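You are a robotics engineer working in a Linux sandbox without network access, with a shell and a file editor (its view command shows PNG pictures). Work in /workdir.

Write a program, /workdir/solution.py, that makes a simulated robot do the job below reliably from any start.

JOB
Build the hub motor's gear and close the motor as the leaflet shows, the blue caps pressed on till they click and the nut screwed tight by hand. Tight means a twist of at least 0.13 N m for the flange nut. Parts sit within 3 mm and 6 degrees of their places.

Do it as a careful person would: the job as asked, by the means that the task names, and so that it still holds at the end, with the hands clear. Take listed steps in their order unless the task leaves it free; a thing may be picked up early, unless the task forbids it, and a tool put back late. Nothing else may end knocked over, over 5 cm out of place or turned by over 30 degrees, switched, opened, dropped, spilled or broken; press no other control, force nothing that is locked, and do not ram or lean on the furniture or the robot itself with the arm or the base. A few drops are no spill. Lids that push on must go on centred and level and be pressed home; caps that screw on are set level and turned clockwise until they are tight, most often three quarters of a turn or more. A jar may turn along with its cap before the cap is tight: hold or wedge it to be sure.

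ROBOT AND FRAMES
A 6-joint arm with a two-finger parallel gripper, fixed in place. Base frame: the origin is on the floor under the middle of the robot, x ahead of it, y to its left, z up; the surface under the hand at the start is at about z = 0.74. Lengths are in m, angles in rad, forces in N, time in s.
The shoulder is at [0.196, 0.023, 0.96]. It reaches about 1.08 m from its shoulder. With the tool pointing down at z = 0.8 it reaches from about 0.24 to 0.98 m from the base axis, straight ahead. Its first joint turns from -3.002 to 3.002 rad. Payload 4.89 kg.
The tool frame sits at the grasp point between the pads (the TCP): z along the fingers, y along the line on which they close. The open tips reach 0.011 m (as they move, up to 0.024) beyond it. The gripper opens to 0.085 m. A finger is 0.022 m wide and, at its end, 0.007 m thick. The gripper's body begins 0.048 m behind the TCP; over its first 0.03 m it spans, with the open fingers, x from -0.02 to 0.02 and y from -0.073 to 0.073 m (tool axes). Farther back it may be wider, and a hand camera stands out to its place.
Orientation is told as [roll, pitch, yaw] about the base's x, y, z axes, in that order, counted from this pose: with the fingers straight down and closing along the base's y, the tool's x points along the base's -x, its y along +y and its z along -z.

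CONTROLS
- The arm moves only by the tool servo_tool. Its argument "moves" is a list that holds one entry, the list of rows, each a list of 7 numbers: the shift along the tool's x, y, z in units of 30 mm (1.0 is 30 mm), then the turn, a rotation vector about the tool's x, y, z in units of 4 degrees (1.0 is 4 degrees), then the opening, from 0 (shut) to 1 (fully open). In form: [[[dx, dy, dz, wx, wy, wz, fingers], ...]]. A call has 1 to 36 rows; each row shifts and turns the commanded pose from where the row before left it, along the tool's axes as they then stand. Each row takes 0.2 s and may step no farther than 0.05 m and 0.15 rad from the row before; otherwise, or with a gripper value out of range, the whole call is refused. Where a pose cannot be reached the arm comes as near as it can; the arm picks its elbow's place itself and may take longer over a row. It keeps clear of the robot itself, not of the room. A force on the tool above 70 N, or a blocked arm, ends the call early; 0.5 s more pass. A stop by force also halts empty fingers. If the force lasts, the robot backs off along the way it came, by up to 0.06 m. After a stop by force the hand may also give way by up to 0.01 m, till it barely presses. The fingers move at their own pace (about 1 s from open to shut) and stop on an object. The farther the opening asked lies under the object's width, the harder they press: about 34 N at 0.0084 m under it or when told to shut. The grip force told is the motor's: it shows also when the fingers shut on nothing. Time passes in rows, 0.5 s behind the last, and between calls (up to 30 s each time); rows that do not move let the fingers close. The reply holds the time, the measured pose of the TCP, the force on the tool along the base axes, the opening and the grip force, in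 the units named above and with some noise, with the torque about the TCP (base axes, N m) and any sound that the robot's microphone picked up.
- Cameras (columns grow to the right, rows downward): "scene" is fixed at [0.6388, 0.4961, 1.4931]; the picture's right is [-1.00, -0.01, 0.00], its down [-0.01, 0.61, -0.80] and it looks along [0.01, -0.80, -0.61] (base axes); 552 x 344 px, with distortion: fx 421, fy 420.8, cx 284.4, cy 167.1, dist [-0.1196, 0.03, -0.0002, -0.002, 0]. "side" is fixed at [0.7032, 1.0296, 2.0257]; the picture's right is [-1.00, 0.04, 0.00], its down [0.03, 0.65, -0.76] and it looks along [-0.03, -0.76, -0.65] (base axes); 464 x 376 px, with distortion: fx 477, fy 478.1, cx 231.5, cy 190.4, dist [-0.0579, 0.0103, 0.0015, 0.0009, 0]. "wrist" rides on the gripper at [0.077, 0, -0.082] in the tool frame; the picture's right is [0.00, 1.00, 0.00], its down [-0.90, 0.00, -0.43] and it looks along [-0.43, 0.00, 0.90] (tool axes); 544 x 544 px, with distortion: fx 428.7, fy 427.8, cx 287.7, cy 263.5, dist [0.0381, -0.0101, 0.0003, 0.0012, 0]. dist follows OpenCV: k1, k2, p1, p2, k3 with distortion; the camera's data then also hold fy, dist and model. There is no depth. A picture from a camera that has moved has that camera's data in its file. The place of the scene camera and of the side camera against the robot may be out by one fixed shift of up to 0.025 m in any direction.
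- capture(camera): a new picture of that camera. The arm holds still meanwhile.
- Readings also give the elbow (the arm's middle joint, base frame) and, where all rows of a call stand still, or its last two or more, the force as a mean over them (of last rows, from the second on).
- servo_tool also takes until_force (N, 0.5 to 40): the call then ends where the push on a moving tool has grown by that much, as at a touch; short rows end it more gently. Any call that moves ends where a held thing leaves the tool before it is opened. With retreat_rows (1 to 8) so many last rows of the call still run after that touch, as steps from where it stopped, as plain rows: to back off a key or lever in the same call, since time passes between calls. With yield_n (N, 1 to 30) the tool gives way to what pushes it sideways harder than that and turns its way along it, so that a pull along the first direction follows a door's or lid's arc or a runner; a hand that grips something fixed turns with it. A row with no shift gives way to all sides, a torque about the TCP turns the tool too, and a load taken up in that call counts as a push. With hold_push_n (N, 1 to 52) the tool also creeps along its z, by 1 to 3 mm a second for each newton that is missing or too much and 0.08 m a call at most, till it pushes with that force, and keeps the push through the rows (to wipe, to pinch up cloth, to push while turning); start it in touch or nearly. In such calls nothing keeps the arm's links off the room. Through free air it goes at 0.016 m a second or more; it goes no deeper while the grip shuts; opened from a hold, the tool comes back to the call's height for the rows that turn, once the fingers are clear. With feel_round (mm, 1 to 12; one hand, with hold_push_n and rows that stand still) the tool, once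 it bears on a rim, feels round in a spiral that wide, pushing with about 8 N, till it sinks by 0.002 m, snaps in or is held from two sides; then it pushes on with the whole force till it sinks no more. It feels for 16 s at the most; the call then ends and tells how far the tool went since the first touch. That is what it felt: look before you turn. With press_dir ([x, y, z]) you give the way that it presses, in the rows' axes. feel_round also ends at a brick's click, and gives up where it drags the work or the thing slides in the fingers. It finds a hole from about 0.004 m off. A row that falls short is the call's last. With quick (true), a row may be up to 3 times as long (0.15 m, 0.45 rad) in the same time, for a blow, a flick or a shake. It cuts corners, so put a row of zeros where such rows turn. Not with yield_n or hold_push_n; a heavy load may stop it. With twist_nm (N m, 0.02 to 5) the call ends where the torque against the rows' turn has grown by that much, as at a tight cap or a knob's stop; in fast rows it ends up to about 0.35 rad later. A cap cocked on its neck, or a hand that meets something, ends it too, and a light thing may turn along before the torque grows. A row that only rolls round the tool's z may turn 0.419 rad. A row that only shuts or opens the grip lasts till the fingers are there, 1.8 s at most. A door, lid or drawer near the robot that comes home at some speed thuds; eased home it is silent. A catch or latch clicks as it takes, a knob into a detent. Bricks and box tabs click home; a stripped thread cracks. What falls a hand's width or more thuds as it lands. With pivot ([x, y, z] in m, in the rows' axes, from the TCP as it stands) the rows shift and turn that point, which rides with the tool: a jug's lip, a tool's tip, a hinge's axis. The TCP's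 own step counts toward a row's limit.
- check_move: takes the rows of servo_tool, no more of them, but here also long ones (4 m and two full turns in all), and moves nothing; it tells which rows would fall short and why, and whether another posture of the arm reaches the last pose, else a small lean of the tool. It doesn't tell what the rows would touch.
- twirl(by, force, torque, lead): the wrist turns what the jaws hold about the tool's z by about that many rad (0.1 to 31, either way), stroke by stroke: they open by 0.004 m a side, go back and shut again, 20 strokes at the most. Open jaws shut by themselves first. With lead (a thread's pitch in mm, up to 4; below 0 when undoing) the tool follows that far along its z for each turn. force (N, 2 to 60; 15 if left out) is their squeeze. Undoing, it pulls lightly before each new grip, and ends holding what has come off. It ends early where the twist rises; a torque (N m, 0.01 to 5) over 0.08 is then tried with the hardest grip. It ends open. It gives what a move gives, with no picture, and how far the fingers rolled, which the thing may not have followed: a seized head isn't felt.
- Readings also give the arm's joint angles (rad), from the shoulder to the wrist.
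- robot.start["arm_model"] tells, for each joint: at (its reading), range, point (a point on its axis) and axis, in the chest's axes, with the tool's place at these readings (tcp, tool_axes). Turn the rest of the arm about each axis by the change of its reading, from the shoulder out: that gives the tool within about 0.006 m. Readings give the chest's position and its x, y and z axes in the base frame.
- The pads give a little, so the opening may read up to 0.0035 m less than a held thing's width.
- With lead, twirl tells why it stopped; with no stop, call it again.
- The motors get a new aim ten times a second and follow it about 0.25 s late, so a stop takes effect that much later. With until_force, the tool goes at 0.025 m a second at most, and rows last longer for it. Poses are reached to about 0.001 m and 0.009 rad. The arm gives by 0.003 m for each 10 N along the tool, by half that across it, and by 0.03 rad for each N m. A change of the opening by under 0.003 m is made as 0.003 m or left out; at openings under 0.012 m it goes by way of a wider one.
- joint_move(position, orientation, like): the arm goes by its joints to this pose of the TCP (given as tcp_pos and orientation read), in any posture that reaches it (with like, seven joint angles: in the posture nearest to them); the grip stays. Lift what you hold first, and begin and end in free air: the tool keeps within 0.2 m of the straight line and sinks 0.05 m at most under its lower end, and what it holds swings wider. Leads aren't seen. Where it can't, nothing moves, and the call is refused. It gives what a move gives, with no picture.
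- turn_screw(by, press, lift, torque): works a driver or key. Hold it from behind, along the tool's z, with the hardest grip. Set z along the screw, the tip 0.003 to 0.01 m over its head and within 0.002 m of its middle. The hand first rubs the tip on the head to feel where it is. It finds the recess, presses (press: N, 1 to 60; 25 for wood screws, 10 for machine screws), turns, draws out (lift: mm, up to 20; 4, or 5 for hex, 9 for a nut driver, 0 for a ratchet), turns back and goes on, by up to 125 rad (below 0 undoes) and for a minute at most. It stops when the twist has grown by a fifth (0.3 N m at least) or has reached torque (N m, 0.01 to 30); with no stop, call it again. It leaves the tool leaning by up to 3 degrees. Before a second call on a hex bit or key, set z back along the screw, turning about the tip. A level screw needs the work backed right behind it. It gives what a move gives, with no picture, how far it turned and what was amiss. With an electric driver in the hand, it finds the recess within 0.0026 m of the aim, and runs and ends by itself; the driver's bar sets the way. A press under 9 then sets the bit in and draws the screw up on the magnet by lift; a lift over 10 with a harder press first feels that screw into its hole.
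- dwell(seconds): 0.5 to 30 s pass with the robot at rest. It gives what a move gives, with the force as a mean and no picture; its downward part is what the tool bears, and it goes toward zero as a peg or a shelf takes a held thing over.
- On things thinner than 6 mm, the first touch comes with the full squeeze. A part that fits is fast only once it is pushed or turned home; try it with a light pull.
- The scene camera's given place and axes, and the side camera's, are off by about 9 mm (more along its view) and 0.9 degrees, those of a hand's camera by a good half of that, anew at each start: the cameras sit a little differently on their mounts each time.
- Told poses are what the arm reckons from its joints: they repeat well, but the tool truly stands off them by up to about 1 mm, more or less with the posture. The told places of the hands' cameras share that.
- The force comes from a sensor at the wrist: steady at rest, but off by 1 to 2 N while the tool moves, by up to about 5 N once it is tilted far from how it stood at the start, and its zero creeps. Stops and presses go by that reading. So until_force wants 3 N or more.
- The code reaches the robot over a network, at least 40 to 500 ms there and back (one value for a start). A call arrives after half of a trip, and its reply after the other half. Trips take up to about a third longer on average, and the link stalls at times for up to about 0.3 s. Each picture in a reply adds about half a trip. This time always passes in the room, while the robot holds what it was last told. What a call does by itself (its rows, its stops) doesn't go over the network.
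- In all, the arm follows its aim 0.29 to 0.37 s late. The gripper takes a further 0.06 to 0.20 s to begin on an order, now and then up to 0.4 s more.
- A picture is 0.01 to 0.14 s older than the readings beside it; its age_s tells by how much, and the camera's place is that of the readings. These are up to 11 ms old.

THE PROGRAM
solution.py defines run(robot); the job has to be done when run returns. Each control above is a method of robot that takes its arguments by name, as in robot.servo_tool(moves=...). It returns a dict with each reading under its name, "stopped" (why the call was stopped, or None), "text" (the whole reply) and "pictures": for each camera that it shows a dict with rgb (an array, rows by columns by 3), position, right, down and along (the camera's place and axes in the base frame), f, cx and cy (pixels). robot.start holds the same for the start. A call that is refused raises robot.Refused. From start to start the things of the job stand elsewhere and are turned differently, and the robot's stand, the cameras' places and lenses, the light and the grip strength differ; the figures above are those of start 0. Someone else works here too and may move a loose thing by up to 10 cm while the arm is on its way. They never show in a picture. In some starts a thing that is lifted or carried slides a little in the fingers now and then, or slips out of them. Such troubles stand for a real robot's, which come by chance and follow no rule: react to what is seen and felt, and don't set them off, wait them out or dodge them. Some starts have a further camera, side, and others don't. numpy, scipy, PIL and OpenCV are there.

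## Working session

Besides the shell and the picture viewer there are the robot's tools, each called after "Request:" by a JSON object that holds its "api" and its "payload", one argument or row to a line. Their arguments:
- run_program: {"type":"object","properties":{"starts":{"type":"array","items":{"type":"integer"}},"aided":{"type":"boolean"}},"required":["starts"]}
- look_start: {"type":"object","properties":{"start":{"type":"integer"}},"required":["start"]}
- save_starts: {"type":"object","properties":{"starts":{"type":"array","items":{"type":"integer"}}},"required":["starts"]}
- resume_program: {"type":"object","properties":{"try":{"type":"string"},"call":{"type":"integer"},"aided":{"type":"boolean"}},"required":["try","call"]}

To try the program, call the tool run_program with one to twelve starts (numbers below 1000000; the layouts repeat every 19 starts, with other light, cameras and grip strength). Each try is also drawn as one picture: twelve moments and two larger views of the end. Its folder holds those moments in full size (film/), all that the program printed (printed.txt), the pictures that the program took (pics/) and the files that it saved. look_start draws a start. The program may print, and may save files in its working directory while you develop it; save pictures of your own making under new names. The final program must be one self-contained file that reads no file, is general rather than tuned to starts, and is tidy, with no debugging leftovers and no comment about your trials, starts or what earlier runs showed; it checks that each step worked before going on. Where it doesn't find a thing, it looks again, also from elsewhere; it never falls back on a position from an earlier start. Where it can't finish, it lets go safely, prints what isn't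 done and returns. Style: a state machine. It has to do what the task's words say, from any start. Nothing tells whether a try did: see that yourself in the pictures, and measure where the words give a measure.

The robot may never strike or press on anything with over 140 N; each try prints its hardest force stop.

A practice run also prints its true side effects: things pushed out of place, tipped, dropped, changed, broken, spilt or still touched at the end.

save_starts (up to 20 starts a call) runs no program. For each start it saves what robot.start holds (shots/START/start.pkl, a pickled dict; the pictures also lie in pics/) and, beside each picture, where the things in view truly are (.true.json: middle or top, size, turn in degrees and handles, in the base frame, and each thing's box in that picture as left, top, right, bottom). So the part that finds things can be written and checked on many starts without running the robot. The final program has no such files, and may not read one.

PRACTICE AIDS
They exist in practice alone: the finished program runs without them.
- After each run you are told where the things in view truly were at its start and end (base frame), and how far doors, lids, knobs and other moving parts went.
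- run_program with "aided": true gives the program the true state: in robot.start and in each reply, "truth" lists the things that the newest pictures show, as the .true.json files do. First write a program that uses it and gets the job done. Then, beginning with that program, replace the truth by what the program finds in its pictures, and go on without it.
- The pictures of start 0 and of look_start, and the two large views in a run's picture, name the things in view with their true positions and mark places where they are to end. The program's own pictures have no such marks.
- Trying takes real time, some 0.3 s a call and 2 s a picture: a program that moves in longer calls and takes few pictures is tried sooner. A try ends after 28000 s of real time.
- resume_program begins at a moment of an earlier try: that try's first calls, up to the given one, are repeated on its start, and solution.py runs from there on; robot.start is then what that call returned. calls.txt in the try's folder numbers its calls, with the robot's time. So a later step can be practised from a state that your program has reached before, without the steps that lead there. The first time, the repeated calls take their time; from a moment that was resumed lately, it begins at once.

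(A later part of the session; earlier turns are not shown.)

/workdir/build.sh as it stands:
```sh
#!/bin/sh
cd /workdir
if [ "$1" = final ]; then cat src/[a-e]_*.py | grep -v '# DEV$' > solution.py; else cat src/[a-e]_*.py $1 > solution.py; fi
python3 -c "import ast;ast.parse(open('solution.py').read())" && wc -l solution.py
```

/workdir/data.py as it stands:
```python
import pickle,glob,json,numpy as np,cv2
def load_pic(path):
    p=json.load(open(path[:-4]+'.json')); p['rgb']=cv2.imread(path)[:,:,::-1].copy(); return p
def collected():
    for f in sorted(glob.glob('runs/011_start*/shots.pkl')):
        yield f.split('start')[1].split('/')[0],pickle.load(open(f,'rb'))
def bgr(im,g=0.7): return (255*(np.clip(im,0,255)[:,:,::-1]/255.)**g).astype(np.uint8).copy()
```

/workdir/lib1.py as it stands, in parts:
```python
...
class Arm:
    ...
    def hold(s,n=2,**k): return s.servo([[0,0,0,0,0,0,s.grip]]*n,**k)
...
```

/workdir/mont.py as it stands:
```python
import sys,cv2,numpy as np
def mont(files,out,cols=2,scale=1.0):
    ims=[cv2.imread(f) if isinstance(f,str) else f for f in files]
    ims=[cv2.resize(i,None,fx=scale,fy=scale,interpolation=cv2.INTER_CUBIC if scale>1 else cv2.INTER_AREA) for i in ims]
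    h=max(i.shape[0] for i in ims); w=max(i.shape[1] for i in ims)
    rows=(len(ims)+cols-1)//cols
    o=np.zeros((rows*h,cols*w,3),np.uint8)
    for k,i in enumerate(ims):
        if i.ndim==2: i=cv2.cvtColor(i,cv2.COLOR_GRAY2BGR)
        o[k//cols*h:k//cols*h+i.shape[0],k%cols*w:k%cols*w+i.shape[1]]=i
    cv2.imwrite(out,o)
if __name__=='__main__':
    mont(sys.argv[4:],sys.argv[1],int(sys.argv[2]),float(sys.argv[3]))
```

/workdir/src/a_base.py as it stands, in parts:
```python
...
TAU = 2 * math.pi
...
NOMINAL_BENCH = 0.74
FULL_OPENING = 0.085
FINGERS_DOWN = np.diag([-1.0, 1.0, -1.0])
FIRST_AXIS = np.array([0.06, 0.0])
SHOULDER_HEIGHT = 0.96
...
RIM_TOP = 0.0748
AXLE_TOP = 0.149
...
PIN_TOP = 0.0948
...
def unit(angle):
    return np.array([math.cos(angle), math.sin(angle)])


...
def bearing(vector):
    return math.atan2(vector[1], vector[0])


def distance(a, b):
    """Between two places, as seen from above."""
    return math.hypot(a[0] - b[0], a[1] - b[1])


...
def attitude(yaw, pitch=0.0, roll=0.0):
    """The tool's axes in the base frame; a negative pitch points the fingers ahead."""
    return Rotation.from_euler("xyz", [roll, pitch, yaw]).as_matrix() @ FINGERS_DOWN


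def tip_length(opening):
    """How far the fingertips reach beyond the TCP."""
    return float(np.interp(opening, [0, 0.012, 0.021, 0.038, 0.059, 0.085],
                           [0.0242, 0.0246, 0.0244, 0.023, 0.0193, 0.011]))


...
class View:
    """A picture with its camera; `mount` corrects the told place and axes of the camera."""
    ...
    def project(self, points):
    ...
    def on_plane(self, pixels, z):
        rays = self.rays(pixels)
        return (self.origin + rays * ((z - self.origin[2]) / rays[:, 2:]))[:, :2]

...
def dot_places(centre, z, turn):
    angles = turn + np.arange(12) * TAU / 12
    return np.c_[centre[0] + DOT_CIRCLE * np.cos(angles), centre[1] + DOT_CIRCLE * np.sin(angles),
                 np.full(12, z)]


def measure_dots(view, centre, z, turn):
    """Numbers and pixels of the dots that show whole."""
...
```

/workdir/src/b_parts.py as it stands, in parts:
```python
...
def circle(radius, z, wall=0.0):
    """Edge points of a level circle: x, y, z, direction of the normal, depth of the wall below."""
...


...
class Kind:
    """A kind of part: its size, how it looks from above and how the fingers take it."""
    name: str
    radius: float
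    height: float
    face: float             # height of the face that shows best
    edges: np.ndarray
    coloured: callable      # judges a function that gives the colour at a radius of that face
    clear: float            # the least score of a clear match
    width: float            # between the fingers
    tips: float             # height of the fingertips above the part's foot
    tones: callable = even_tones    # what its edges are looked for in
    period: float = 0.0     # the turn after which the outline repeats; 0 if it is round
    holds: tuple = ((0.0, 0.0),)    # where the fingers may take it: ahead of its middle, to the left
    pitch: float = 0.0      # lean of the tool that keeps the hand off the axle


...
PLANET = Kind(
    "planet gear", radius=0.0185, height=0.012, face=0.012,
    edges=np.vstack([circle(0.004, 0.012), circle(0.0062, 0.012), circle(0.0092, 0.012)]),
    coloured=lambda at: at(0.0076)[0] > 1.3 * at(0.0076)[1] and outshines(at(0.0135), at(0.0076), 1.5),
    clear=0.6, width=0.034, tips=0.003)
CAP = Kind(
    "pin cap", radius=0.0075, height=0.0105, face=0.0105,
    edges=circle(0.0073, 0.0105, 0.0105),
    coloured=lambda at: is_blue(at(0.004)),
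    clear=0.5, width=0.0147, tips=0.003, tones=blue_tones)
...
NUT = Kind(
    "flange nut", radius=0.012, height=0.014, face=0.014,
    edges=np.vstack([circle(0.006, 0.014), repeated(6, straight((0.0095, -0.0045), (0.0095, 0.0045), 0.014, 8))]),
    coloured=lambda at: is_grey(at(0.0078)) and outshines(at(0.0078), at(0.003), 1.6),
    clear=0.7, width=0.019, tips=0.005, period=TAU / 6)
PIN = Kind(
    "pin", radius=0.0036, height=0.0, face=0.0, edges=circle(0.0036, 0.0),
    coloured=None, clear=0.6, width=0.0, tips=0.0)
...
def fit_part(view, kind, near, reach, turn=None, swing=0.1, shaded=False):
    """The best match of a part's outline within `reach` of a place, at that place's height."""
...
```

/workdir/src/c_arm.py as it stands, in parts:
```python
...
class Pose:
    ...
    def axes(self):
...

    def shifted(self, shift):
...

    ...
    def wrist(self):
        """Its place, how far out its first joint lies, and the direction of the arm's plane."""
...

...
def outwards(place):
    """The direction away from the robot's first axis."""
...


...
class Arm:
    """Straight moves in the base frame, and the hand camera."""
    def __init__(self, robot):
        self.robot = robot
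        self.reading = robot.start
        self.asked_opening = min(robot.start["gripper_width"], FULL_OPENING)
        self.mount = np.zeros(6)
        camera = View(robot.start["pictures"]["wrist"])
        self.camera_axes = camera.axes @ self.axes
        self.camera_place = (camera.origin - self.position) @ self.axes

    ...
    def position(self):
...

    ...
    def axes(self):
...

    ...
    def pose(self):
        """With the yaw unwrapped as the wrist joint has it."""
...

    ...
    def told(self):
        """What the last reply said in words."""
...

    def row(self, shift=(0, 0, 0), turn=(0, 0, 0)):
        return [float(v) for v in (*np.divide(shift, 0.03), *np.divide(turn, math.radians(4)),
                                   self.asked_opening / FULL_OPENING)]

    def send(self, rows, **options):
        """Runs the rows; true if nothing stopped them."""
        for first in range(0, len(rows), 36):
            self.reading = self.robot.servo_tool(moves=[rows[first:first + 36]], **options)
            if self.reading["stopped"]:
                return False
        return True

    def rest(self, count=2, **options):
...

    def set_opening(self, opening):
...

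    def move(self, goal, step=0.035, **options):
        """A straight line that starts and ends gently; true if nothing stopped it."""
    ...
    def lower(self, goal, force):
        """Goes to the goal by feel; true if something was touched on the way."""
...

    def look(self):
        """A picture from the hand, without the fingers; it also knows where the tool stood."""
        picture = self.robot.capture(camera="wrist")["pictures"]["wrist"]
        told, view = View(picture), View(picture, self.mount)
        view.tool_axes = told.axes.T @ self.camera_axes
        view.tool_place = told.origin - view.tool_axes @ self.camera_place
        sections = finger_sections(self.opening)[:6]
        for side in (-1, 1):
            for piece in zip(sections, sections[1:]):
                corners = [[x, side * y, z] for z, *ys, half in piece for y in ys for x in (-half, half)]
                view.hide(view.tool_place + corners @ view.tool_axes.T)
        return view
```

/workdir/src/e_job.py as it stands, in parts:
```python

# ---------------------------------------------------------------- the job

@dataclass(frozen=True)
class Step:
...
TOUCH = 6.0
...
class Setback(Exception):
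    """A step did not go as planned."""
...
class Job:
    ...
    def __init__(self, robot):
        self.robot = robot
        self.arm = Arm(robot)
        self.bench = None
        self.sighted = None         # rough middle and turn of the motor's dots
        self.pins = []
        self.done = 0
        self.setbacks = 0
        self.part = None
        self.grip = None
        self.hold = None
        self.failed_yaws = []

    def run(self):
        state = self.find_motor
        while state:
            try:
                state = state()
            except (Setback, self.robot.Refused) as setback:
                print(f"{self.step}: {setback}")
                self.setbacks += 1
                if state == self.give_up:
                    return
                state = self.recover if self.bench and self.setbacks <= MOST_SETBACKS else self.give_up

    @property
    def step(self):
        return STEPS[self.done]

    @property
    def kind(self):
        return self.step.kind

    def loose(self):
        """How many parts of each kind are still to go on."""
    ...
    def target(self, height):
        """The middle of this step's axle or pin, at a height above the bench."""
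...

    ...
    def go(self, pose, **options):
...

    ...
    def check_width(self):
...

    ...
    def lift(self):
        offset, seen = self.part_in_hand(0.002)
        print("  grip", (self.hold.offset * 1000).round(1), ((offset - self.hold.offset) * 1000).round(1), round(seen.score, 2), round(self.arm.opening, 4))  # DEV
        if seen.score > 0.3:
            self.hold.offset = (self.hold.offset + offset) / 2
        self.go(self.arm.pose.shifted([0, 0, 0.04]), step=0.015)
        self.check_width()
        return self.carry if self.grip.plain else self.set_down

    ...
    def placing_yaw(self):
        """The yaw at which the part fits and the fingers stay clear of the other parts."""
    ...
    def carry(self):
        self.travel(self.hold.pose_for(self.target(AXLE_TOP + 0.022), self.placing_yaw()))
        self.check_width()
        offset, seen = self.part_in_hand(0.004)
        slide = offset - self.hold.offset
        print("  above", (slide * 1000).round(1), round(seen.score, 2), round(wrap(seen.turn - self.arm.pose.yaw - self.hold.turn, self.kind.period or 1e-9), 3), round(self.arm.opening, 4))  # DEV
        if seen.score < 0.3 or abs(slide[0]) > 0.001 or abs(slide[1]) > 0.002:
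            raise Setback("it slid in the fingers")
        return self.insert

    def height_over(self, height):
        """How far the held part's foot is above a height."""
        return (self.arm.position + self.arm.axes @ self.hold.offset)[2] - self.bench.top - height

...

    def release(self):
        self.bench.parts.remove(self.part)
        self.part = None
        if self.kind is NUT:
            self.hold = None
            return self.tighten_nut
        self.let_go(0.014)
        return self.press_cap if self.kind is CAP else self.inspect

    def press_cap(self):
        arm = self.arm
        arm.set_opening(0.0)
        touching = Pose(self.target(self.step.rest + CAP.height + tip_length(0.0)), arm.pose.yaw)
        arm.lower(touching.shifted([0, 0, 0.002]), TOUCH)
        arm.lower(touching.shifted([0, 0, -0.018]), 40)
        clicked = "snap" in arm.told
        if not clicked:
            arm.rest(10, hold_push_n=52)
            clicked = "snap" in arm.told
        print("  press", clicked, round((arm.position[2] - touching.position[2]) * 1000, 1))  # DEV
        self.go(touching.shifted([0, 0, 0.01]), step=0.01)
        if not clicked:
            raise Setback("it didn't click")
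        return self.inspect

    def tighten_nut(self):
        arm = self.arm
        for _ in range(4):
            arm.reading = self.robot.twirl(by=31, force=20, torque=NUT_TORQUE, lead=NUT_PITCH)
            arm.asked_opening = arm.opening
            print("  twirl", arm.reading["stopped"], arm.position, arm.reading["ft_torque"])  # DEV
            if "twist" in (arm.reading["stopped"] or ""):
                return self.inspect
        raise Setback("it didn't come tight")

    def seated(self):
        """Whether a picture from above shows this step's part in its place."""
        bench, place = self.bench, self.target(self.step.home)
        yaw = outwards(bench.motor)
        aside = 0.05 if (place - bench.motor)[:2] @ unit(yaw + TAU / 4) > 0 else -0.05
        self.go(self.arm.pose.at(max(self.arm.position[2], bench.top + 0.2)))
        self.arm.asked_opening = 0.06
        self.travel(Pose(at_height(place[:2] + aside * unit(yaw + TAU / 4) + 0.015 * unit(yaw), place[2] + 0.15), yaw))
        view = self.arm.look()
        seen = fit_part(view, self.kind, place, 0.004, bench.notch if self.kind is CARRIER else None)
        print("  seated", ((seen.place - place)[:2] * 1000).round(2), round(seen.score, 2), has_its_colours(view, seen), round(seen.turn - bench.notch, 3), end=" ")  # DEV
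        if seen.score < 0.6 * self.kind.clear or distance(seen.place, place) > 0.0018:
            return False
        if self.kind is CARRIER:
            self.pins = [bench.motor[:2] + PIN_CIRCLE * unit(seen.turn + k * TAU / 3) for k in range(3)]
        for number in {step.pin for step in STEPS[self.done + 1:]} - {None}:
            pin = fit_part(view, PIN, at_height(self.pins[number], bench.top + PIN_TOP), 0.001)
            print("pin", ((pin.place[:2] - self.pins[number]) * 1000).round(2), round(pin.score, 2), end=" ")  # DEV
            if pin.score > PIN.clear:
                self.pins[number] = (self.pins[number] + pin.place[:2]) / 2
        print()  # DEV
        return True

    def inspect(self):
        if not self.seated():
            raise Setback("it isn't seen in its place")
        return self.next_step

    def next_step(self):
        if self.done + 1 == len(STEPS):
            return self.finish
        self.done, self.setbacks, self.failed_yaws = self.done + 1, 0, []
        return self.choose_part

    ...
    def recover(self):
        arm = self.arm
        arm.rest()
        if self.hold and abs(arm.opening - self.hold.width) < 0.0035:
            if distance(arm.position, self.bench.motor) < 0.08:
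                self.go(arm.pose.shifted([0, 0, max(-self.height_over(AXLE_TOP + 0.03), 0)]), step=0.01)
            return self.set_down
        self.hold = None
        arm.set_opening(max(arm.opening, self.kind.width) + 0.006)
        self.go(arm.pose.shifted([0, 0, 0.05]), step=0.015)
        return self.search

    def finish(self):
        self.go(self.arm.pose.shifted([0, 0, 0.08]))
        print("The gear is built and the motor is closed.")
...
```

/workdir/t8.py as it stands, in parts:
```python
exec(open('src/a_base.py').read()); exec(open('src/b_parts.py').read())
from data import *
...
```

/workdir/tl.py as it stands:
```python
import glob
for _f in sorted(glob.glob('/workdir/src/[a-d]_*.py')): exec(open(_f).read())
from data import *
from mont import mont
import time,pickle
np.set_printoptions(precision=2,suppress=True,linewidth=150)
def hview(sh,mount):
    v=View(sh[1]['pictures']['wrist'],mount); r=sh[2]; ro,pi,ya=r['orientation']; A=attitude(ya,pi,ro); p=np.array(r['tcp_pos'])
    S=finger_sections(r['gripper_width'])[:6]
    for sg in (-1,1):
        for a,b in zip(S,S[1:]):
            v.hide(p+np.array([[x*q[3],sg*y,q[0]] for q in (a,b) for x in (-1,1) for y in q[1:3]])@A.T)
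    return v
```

```bash
cd /workdir; sed -n '60,100p' runs/012_start38/calls.txt | cut -c1-170; cat runs/012_start38/pics/020_wrist.json | head -c 700; echo; cat > t15.py <<'E'
from tl import *
mount=np.array([0.0026,-0.0016,-0.006,0.0066,-0.0013,0.0123]); M=np.array([0.6867,-0.3323])
for f in sorted(glob.glob('runs/012_start38/pics/*wrist.png'))[:48]:
    p=load_pic(f); v=View(p,mount)
    if distance(v.origin,M)>0.25: continue
    n,px=measure_dots(v,M,0.8057,0.0)
    if len(n)>=3:
        D=dot_places(M,0.8057,0)[n]; q=v.on_plane(px,0.8057); e=(q-D[:,:2])*1000
        sc=np.sum((q-q.mean(0))*(D[:,:2]-D[:,:2].mean(0)))/np.sum((D[:,:2]-D[:,:2].mean(0))**2)
        print(f[-13:-10],len(n),'cam',(v.origin-[*M,0.8057])*1000,'yaw %.2f'%(bearing(v.axes[0])-TAU/4),'err',e.mean(0),'scale %.4f'%sc,p.get('age_s'))
E
python3 t15.py
```

```text
60 123.2 s capture
61 126.6 s servo_tool
62 129.2 s servo_tool
63 129.6 s capture
64 131.3 s servo_tool
65 134.3 s servo_tool
66 136.0 s servo_tool
67 138.2 s servo_tool
68 139.6 s servo_tool
69 141.5 s servo_tool
70 144.1 s servo_tool
71 146.5 s servo_tool
72 149.2 s servo_tool
73 150.8 s servo_tool
74 151.1 s capture
75 153.5 s servo_tool
76 156.2 s servo_tool
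77 156.5 s capture
78 158.2 s servo_tool
79 161.2 s servo_tool
80 163.0 s servo_tool
81 165.1 s servo_tool
82 165.4 s capture
83 167.9 s servo_tool
84 170.5 s servo_tool
85 173.2 s servo_tool
86 173.5 s capture
87 176.0 s servo_tool
88 177.8 s servo_tool
89 179.6 s servo_tool
90 184.1 s servo_tool
91 186.1 s servo_tool
92 187.7 s servo_tool
93 190.1 s servo_tool
94 191.6 s servo_tool
95 193.4 s servo_tool
96 193.8 s capture
97 197.8 s servo_tool
98 200.6 s servo_tool
99 200.9 s capture
100 202.6 s servo_tool
{"position": [0.6031, -0.2902, 1.0037], "right": [0.474, 0.8805, -0.0029], "down": [0.7962, -0.4272, 0.4285], "along": [0.3761, -0.2055, -0.9035], "f": 428.7, "cx": 287.7, "cy": 263.5, "fy": 427.8, "dist": [0.0381, -0.0101, 0.0003, 0.0012, 0], "model": "radial", "age_s": 0.118}
005 11 cam [-116.63   91.57  378.13] yaw -0.43 err [0.33 0.15] scale 0.9996 0.112
007 12 cam [ -3.03   1.28 284.38] yaw -0.48 err [-0.05  0.15] scale 1.0001 0.112
010 8 cam [-188.44  102.11  188.83] yaw -0.49 err [-0.08  0.12] scale 0.9998 0.123
012 11 cam [-96.03 -41.24 210.53] yaw 0.42 err [-0.26 -0.13] scale 1.0000 0.114
015 11 cam [ -40.71 -115.44  247.22] yaw 1.27 err [-0.   -0.14] scale 1.0000 0.131
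017 12 cam [ -6.97 -15.29 274.11] yaw 1.27 err [0.08 0.08] scale 1.0002 0.131
020 11 cam [-85.9   46.31 202.73] yaw -0.48 err [ 0.17 -0.14] scale 1.0001 0.118
022 11 cam [-20.49 116.75 246.51] yaw -1.37 err [ 0.11 -0.14] scale 1.0007 0.135
025 11 cam [ 65.44  76.32 211.23] yaw -2.23 err [0.06 0.1 ] scale 1.0001 0.126
027 12 cam [  9.99   6.91 274.02] yaw -2.23 err [-0.17  0.21] scale 0.9995 0.125
031 8 cam [ -4.01   7.15 397.41] yaw -0.77 err [-0.39 -0.68] scale 0.9998 0.127
035 4 cam [ 49.62  60.89 357.93] yaw -0.37 err [ 0.03 -0.64] scale 0.9984 0.14
046 11 cam [-104.62  205.56  356.63] yaw -0.23 err [ 1.22 -0.3 ] scale 0.9997 0.124
065 6 cam [-35.    39.69 219.13] yaw -0.77 err [-0.48 -0.29] scale 0.9994 0.133
078 5 cam [-80.36 -11.93 234.53] yaw -0.48 err [-0.6  -0.11] scale 0.9992 0.138
095 3 cam [  6.29 163.26 258.12] yaw -0.25 err [ 0.36 -0.48] scale 0.9991 0.132
110 6 cam [-69.35  39.78 228.73] yaw -0.47 err [-0.32 -0.14] scale 0.9991 0.131
121 5 cam [-80.25 -11.62 244.23] yaw -0.47 err [-0.51 -0.24] scale 0.9993 0.118
135 6 cam [-33.41  39.11 215.62] yaw -0.80 err [-0.44 -0.03] scale 0.9989 0.122
147 4 cam [-59.62 -32.69 243.92] yaw -0.48 err [-0.67 -0.29] scale 0.9981 0.114
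161 4 cam [ 29.16 106.57 216.49] yaw -1.79 err [-0.29  0.14] scale 0.9990 0.116
174 4 cam [-26.12 105.18 244.53] yaw -0.48 err [ 0.21 -0.54] scale 1.0003 0.117
203 4 cam [-108.15  -27.04  216.34] yaw 0.27 err [-0.02 -0.25] scale 0.9994 0.138
224 4 cam [-108.97  -25.82  215.82] yaw 0.27 err [0.03 0.12] scale 0.9995 0.128
235 4 cam [-109.26  -19.74  243.94] yaw -0.47 err [-0.39 -0.07] scale 0.9995 0.124
248 5 cam [-32.96  38.7  217.93] yaw -0.79 err [-0.32 -0.11] scale 0.9990 0.119
263 4 cam [-60.03 -32.83 257.05] yaw -0.47 err [-0.49 -0.35] scale 0.9986 0.126
```

```bash
cd /workdir; cat > t16.py <<'E'
from tl import *
mount=np.array([0.0026,-0.0016,-0.006,0.0066,-0.0013,0.0123]); M=np.array([0.6867,-0.3323,0.7399]); notch=math.radians(-44.8)
ims=[]
for n in ('078','147','174','235'):
    v=View(load_pic(f'runs/012_start38/pics/{n}_wrist.png'),mount)
    im=cv2.resize(bgr(v.rgb),None,fx=3,fy=3,interpolation=cv2.INTER_CUBIC)
    def dr(c,r,z,col):
        for q in v.project(c+circle(r,z)[::2,:3]): cv2.circle(im,(int((q[0]+.5)*3),int((q[1]+.5)*3)),1,col,-1)
    o=[]
    for k in range(3):
        c=M+[*(0.03*unit(notch+k*TAU/3)),0]; dr(c,0.0036,PIN_TOP,(0,255,0))
        f=fit_part(v,PIN,c+[0,0,PIN_TOP],0.002); o.append(((f.place-c)[:2]*1000).round(2))
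        f=fit_part(v,PLANET,c+[0,0,RIM_TOP],0.002); o.append(((f.place-c)[:2]*1000).round(2) if f.score>.6 else '-')
    print(n,(v.origin-M).round(3),*o)
    for d in dot_places(M,0.8057,0): dr(d,0.0037,0,(255,255,0))
    dr(M,0.0605,RIM_TOP,(0,0,255)); dr(M,0.0055,AXLE_TOP,(0,0,255))
    c=(v.project(M+[0,0,.09])*3).astype(int); ims.append(im[max(c[1]-380,0):c[1]+380,max(c[0]-400,0):c[0]+400])
mont(ims,'v/a.png',2,1)
E
python3 t16.py
```

```text
078 [-0.08 -0.01  0.3 ] [-1.39 -0.44] - [-1.56 -0.5 ] - [-1.  -0.5] -
147 [-0.06 -0.03  0.31] [-1.22 -0.28] [-0.56 -0.61] [-1.06 -1.28] - [-0.78 -0.89] -
174 [-0.03  0.1   0.31] [-0.67  1.28] [0.33 0.22] [-0.78  0.67] [-0.56  0.5 ] [-0.5   0.94] -
235 [-0.11 -0.02  0.31] [-1.78  0.39] [-0.61  0.11] [-2.17  0.11] [-1.17  0.72] [-1.67 -0.11] [-0.94 -0.5 ]
```

View /workdir/v/a.png

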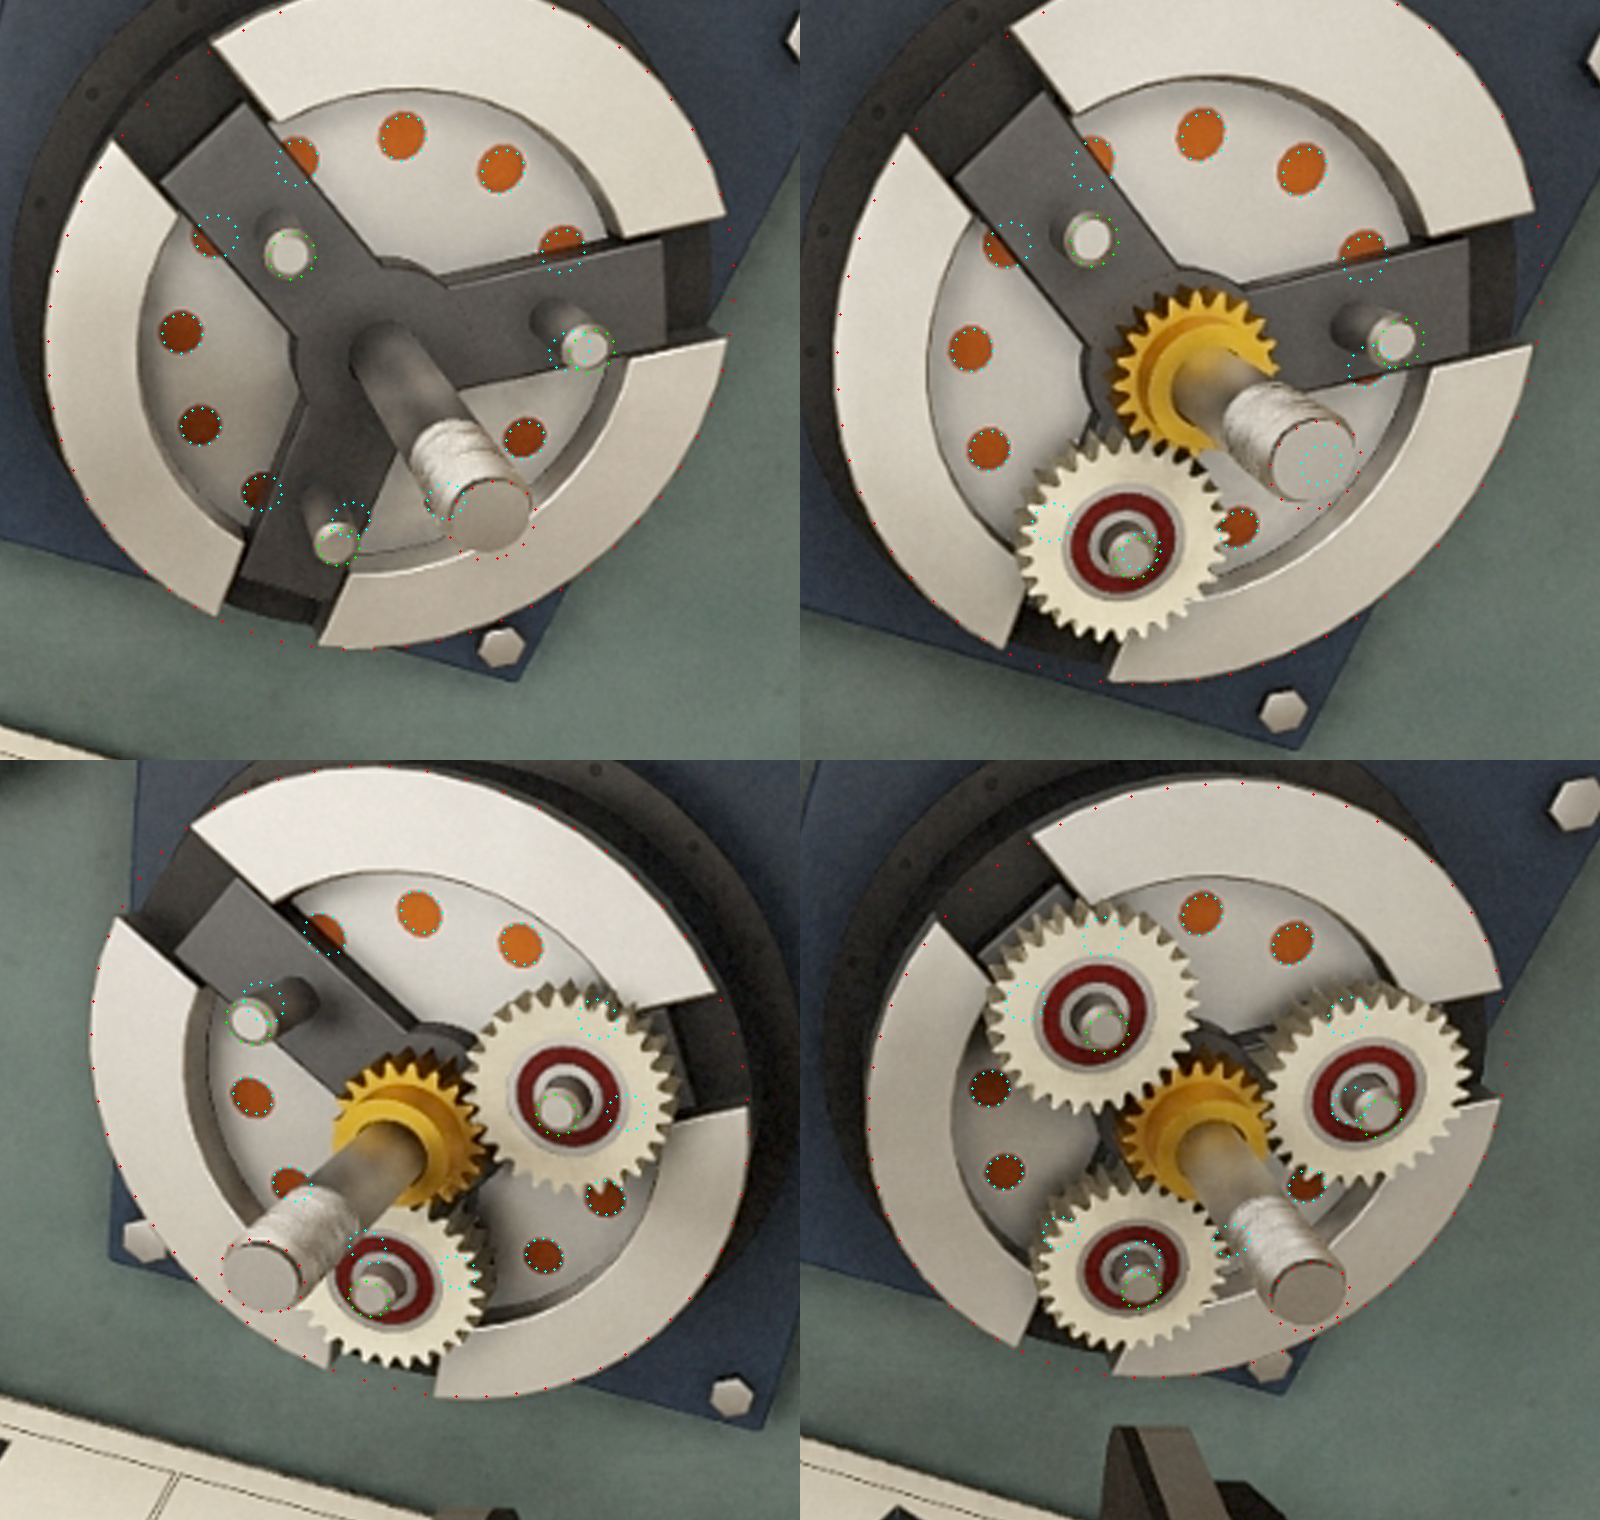

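```bash
cd /workdir; cat > dev_home.py <<'E'

def run(robot):
    arm=Arm(robot); rng=np.random.default_rng(1); res={}
    np.set_printoptions(precision=2,suppress=True,linewidth=150)
    def foot(): return arm.position+arm.axes[:,2]*0.027
    def slide(goal,rowlen,gain=1.0,**o):
        sh=goal-foot(); sh[:2]*=gain; n=max(1,math.ceil(np.linalg.norm(sh)/rowlen))
        arm.send([arm.row(arm.axes.T@sh/n)]*n+[arm.row()]*2,**o)
    for i in range(10):
        c=np.array([rng.uniform(.55,.75),rng.uniform(-.35,-.15),1.0]); yaw=outwards(c)+rng.uniform(-1.2,1.2)
        for sc in 'ABCD':
            arm.move(Pose(c+[rng.uniform(-.1,.1),rng.uniform(-.1,.1),0.06],yaw+rng.uniform(-.5,.5)))
            arm.move(Pose(c+[0,0,0.06+.027],yaw)); e=[]
            arm.lower(Pose(c+[0,0,0.016+.027],yaw),6); e.append((foot()-c)[:2])
            for h in (0.011,0.006,0.002):
                if sc=='A': arm.lower(Pose(c+[0,0,h+.027],yaw),6)
                if sc=='B': slide(c+[0,0,h],0.006,until_force=6)
                if sc=='C': slide(c+[0,0,h],0.01)
                if sc=='D': slide(c+[0,0,h],0.006,0.6,until_force=6)
                e.append((foot()-c)[:2])
            slide(c+[0,0,-0.002],0.005,0.0,until_force=6); e.append((foot()-c)[:2])
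            tilt=np.hypot(*arm.axes[:2,2])
            res.setdefault(sc,[]).append([*np.linalg.norm(e,axis=1)*1000,tilt*1000])
            if i<2: print(sc,(np.array(e)*1000).ravel())
    for sc,a in res.items(): print(sc,'mean',np.mean(a,0),'max',np.max(a,0))
    print(arm.told)
E
./build.sh dev_home.py
```

```text
1287 solution.py
```

Request:
{"api": "run_program", "payload": {
  "starts": [0],
  "aided": true
}}

```text
start 0: the program ran to its end; ended at 577 s after 280 calls; force stops 0; side effects: none; picture: runs/013_start0/film.png
truly, at the start (base frame, m): planet carrier middle [0.828, -0.262, 0.754], turned -133.0 degrees; sun gear middle [0.778, -0.194, 0.751], turned -133.0 degrees; planet gear middle [0.918, -0.157, 0.746], turned -8.0 degrees; planet gear middle [0.837, -0.106, 0.746], turned 93.0 degrees; planet gear middle [0.979, -0.183, 0.746], turned -134.0 degrees; ring gear middle [0.53, -0.396, 0.746], turned -105.0 degrees; motor cover middle [0.453, -0.585, 0.763], turned 96.0 degrees; axle spacer middle [0.536, -0.203, 0.746], turned -176.0 degrees; pin cap middle [0.74, -0.049, 0.745], turned 153.0 degrees; pin cap middle [0.625, -0.114, 0.745], turned -104.0 degrees; pin cap middle [0.756, -0.147, 0.745], turned 61.0 degrees; flange nut middle [0.583, -0.296, 0.747], turned -107.0 degrees
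truly, at the end (base frame, m): planet carrier middle [0.828, -0.262, 0.754], turned -133.0 degrees; sun gear middle [0.778, -0.194, 0.751], turned -133.0 degrees; planet gear middle [0.918, -0.157, 0.746], turned -8.0 degrees; planet gear middle [0.837, -0.106, 0.746], turned 93.0 degrees; planet gear middle [0.979, -0.183, 0.746], turned -134.0 degrees; ring gear middle [0.53, -0.396, 0.746], turned -105.0 degrees; motor cover middle [0.453, -0.585, 0.763], turned 96.0 degrees; axle spacer middle [0.536, -0.203, 0.746], turned -176.0 degrees; pin cap middle [0.74, -0.049, 0.745], turned 153.0 degrees; pin cap middle [0.625, -0.114, 0.745], turned -104.0 degrees; pin cap middle [0.756, -0.147, 0.745], turned 61.0 degrees; flange nut middle [0.583, -0.296, 0.747], turned -107.0 degrees; hub motor leaflet middle [0.843, -0.514, 0.873], turned -137.0 degrees
A [ 0.79  0.1  -0.43 -0.17  0.    0.08  0.01  0.19 -0.19  0.09]
B [ 0.46  0.58 -0.94 -0.52 -0.04  0.78  0.16 -0.52  0.06 -0.42]
C [-0.07 -0.17 -0.07 -0.17 -0.07 -0.07 -0.07  0.93  0.13  1.03]
D [-0.42  0.73  0.28  0.53  0.08 -0.67  0.08  0.63  0.08  0.53]
A [ 0.73  0.41  0.29 -0.81  0.29  0.39 -1.23  0.25 -0.97  0.39]
B [-0.03  0.26  0.37  0.36 -0.83 -0.34  0.37 -0.14  0.47 -0.24]
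C [ 0.42 -0.04 -0.88 -0.14  0.32  0.06  0.18  0.09  0.32 -0.04]
D [-0.06 -0.42  0.14  0.18  0.04  0.18  0.04  0.48  0.14  0.28]
A mean [0.41 0.45 0.51 0.52 0.56 5.18] max [0.84 0.86 0.9  1.25 1.04 7.28]
B mean [0.36 0.56 0.49 0.43 0.43 4.23] max [0.74 1.07 0.89 0.67 0.75 6.4 ]
C mean [0.35 0.44 0.35 0.58 0.58 4.94] max [0.62 0.99 0.65 0.93 1.03 8.06]
D mean [0.53 0.42 0.51 0.46 0.44 4.15] max [0.94 0.6  1.07 0.71 0.87 7.07]
clock: 576.9
tcp_pos: [0.7016, -0.2308, 1.0251]
orientation: [0.004, 0.003, 0.656]
contact_force: [0.1, 0.1, 1.0]
mean force: [0.01, 0.16, 0.98]
ft_torque: [0.0, 0.0, 0.01]
gripper_width: 0.0851
grip_force: 0.0
joint angles: [-0.543, 0.45, 0.0, 1.312, 1.759, 1.573, -1.199]
elbow: [0.2222, -0.0902, 1.3432]
joints allow a turn about the tool's z of: [4.189, -1.745]
chest position: [0.0001, -0.0001, 0.9602]
chest axes: [[1.0, 0.0, 0.0], [0.0, 1.0, 0.0], [0.0, 0.0, 1.0]]
```

```bash
cd /workdir; cat > dev_home.py <<'E'

def run(robot):
    arm=Arm(robot)
    np.set_printoptions(precision=1,suppress=True,linewidth=200)
    c=np.array([.68,-.3,1.1]); yaw=outwards(c)
    R=np.array([[*unit(yaw),0],[*unit(yaw+TAU/4),0],[0,0,1]])
    for name,d,dz in (('tan',R[1],-0.003),('rad',R[0],-0.003),('tan0',R[1],0),('rad0',R[0],0)):
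        arm.move(Pose(c+[0.03,0.03,0.03],yaw+0.2)); arm.move(Pose(c,yaw)); p0=arm.position; cmd=np.zeros(3); out=[]
        for s in [1]*9+[-1]*9+[1]*6:
            sh=d*s*0.0003+[0,0,dz]; cmd+=sh
            arm.send([arm.row(arm.axes.T@sh)]+[arm.row()]*2)
            out.append(R@(arm.position-p0-[0,0,cmd[2]])*1000)
        print(name); print(np.array(out).T)
E
./build.sh dev_home.py
```

```text
1274 solution.py
```

Request:
{"api": "run_program", "payload": {
  "starts": [0],
  "aided": true
}}

```text
start 0: the program ran to its end; ended at 163 s after 104 calls; force stops 0; side effects: none; picture: runs/014_start0/film.png
truly, at the start (base frame, m): planet carrier middle [0.828, -0.262, 0.754], turned -133.0 degrees; sun gear middle [0.778, -0.194, 0.751], turned -133.0 degrees; planet gear middle [0.918, -0.157, 0.746], turned -8.0 degrees; planet gear middle [0.837, -0.106, 0.746], turned 93.0 degrees; planet gear middle [0.979, -0.183, 0.746], turned -134.0 degrees; ring gear middle [0.53, -0.396, 0.746], turned -105.0 degrees; motor cover middle [0.453, -0.585, 0.763], turned 96.0 degrees; axle spacer middle [0.536, -0.203, 0.746], turned -176.0 degrees; pin cap middle [0.74, -0.049, 0.745], turned 153.0 degrees; pin cap middle [0.625, -0.114, 0.745], turned -104.0 degrees; pin cap middle [0.756, -0.147, 0.745], turned 61.0 degrees; flange nut middle [0.583, -0.296, 0.747], turned -107.0 degrees
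truly, at the end (base frame, m): planet carrier middle [0.828, -0.262, 0.754], turned -133.0 degrees; sun gear middle [0.778, -0.194, 0.751], turned -133.0 degrees; planet gear middle [0.918, -0.157, 0.746], turned -8.0 degrees; planet gear middle [0.837, -0.106, 0.746], turned 93.0 degrees; planet gear middle [0.979, -0.183, 0.746], turned -134.0 degrees; ring gear middle [0.53, -0.396, 0.746], turned -105.0 degrees; motor cover middle [0.453, -0.585, 0.763], turned 96.0 degrees; axle spacer middle [0.536, -0.203, 0.746], turned -176.0 degrees; pin cap middle [0.74, -0.049, 0.745], turned 153.0 degrees; pin cap middle [0.625, -0.114, 0.745], turned -104.0 degrees; pin cap middle [0.756, -0.147, 0.745], turned 61.0 degrees; flange nut middle [0.583, -0.296, 0.747], turned -107.0 degrees; hub motor leaflet middle [0.843, -0.514, 0.873], turned -137.0 degrees
tan
[[ 0.3  0.6  0.5  0.6  0.6  0.4  0.5 -0.4  0.8  0.3  0.6  0.5  0.5  0.5  1.   0.1 -0.2  0.2 -0.  -0.   1.   0.7  0.7  0.8]
 [ 0.1  1.5  1.5  1.2  1.4  2.   2.   2.8  3.3  2.8  1.8  2.   2.   2.   0.8  0.6  0.4  0.5  0.5  0.5  0.8  1.5  1.7  1.5]
 [-0.2 -0.2 -0.5 -0.1 -0.3 -0.4 -0.3 -0.4 -0.2 -0.  -0.3 -0.2 -0.3 -0.3 -0.4 -0.3 -0.4 -0.  -0.4 -0.2 -0.3 -0.4 -0.5 -0.5]]
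rad
[[-0.2 -0.5  0.6  0.5  1.   2.1  1.8  2.   1.8  1.9  2.   1.9  1.   1.3  1.  -0.1  0.   0.1 -0.1  0.   0.   0.9  1.3  1.3]
 [ 0.4  0.1  0.6  0.6 -0.3  0.1  0.1  0.1  0.1  0.  -0.   0.2 -0.2 -0.1 -0.1  0.2  0.2  0.3  0.3  0.2  0.1  0.6  0.2 -0. ]
 [-0.3 -0.2 -0.4 -0.3 -0.4 -0.5 -0.2 -0.5 -0.4 -0.2 -0.1 -0.4 -0.4 -0.5 -0.5 -0.5 -0.7 -0.5 -0.5 -0.4 -0.2 -0.1 -0.3 -0.1]]
tan0
[[ 0.   0.   0.3  0.3  0.3 -0.2 -0.2 -0.2  0.8  0.8  0.8 -0.1 -0.1  0.2  0.2  0.2  0.7  0.7  0.7  0.3  0.3  0.3  0.3 -0.1]
 [ 0.1  0.1  1.2  1.2  1.2  2.   2.   2.   2.5  2.5  2.5  2.   2.   1.1  1.1  1.1  0.2  0.2  0.2  1.   1.   1.   1.   1.8]
 [ 0.   0.  -0.1  0.   0.  -0.2 -0.2 -0.2 -0.2 -0.1 -0.1  0.1  0.1 -0.2 -0.2 -0.2  0.   0.   0.  -0.1 -0.1 -0.1 -0.1 -0.1]]
rad0
[[ 0.   0.9  0.9  0.9  2.   2.1  2.   2.1  3.   3.   2.   2.   2.   2.1  1.4  1.4  1.4  0.   0.   0.   1.1  1.1  2.1  2.1]
 [ 0.   0.5  0.4  0.4  0.4  0.3  0.4  0.3  0.8  0.8  0.3  0.3  0.3  0.3  0.2  0.2  0.2  0.4  0.4  0.4  0.2  0.2  0.3  0.3]
 [ 0.1  0.   0.   0.   0.3  0.3  0.3  0.3  0.2  0.2  0.3  0.3  0.3  0.3  0.1  0.1  0.1 -0.1 -0.1 -0.1  0.1  0.1  0.1  0. ]]
```

```bash
cd /workdir; python3 - <<'E'
s=open('src/c_arm.py').read()
s=s.replace('''        self.mount = np.zeros(6)
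''','''        self.mount = np.zeros(6)
        self.clicked = False        # since this was last cleared
''')
old=s[s.index("    @property\n    def told("):s.index("    def row(")]
s=s.replace(old,'')
s=s.replace('''            if self.reading["stopped"]:
                return False''','''            self.clicked |= "snap" in self.reading["text"]
            if self.reading["stopped"]:
                return False''')
s=s.replace('''    def look(self):''','''    def sink(self, depth, force, aside=(0.0, 0.0)):
        """Goes down by feel, and aside by whole steps of the arm's aim; true if something was touched."""
        shift = self.axes.T @ [*(AIM_STEP * np.round(np.divide(aside, AIM_STEP))), -depth]
        count = max(math.ceil(abs(depth) / 0.005), 1)
        return not self.send([self.row(shift / count)] * count + [self.row()] * 2, until_force=force)

    def look(self):''')
open('src/c_arm.py','w').write(s)
s=open('src/a_base.py').read()
s=s.replace("FULL_OPENING = 0.085\n","FULL_OPENING = 0.085\nAIM_STEP = 0.001\n")
open('src/a_base.py','w').write(s)
s=open('src/b_parts.py').read()
s=s[:s.index("PIN = Kind(")]+s[s.index("KINDS = ("):]
open('src/b_parts.py','w').write(s)

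s=open('src/e_job.py').read()
s=s.replace('''    width: float

    def pose_for''','''    width: float
    shown: np.ndarray = None    # that offset as the camera first showed it

    def pose_for''')
s=s.replace('''        if seen.score > 0.3:
            self.hold.offset = (self.hold.offset + offset) / 2
''','''        self.hold.shown = offset if seen.score > 0.3 else self.hold.offset
        self.hold.offset = (self.hold.offset + self.hold.shown) / 2
''')
s=s.replace("slide = offset - self.hold.offset","slide = offset - self.hold.shown")
old=s[s.index("    def height_over("):s.index("    def release(")]
new='''    def from_target(self, height):
        """From this step's axle or pin, at a height, to the foot of the held part."""
        return self.arm.position + self.arm.axes @ self.hold.offset - self.target(height)

    def insert(self):
        arm, step = self.arm, self.step
        arm.clicked = False
        if not arm.lower(self.hold.pose_for(self.target(step.entry + 0.012), self.placing_yaw()), TOUCH):
            for _ in range(2):
                arm.sink(0.004, TOUCH, -self.from_target(0)[:2])
        print("  entry", (self.from_target(0)[:2] * 1000).round(2), end=" ")  # DEV
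        for attempt in range(3):
            arm.sink(self.from_target(step.rest)[2] + 0.004, TOUCH + 2 * attempt)
            self.check_width()
            short = self.from_target(step.rest)[2]
            print("end", (self.from_target(step.rest) @ attitude(arm.pose.yaw) * 1000).round(2), arm.reading["contact_force"], end=" ")  # DEV
            if short < 0.002:
                print()  # DEV
                return self.release
            if attempt == 2 or not self.feel_for_hole():
                raise Setback(f"it stuck {short:.4f} m above its place")

    def feel_for_hole(self):
        self.arm.rest(5, hold_push_n=8, feel_round=3, press_dir=list(-self.arm.axes[2]))
        print("felt", self.arm.reading["stopped"], re.findall("first touch: (.*)", self.arm.reading["text"]), self.arm.reading["orientation"], end=" ")  # DEV
        return "sank" in (self.arm.reading["stopped"] or "")

'''
s=s.replace(old,new)
old=s[s.index("    def press_cap("):s.index("    def tighten_nut(")]
new='''    def press_cap(self):
        arm = self.arm
        arm.set_opening(0.0)
        touching = Pose(self.target(self.step.home + CAP.height + tip_length(0.0)), arm.pose.yaw)
        arm.lower(touching.shifted([0, 0, 0.004]), TOUCH)
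        arm.sink(0.02, 40)
        if not arm.clicked:
            arm.rest(10, hold_push_n=52)
        proud = arm.position[2] - touching.position[2]
        print("  press", arm.clicked, round(proud * 1000, 1), arm.reading["contact_force"])  # DEV
        self.go(touching.shifted([0, 0, 0.012]), step=0.01)
        if not arm.clicked and proud > -0.0003:
            raise Setback("it didn't click")
        return self.inspect

'''
s=s.replace(old,new)
old=s[s.index("        for number in {step.pin"):s.index("    def inspect(")]
s=s.replace(old,'''        return True

''')
s=s.replace('round(seen.turn - bench.notch, 3), end=" ")  # DEV','round(seen.turn - bench.notch, 3))  # DEV')
s=s.replace("max(-self.height_over(AXLE_TOP + 0.03), 0)","max(-self.from_target(AXLE_TOP + 0.03)[2], 0)")
s=s.replace('''        self.go(arm.pose.shifted([0, 0, 0.05]), step=0.015)
        return self.search
''','''        self.go(arm.pose.shifted([0, 0, 0.05]), step=0.015)
        if self.put_on:
            return self.give_up
        return self.search
''')
s=s.replace('''        self.part = None
        if self.kind is NUT:''','''        self.part, self.put_on = None, True
        if self.kind is NUT:''')
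s=s.replace("        self.failed_yaws = []\n\n    def run","        self.put_on = False         # this step's part has been let go on the motor\n        self.failed_yaws = []\n\n    def run")
s=s.replace("self.done, self.setbacks, self.failed_yaws = self.done + 1, 0, []","self.done, self.setbacks, self.failed_yaws, self.put_on = self.done + 1, 0, [], False")
s=s.replace('''                print(f"{self.step}: {setback}")''','''                print(f"{self.step}: {setback}")
                print("  at", self.arm.reading["clock"], self.arm.position, state.__name__)  # DEV''')
s=s.replace("\n\n# ---------------------------------------------------------------- the job","\nimport re  # DEV\n\n# ---------------------------------------------------------------- the job",1)
open('src/e_job.py','w').write(s)
E
./build.sh
```

```text
1265 solution.py
Traceback (most recent call last):
  File "<stdin>", line 24, in <module>
ValueError: substring not found
```

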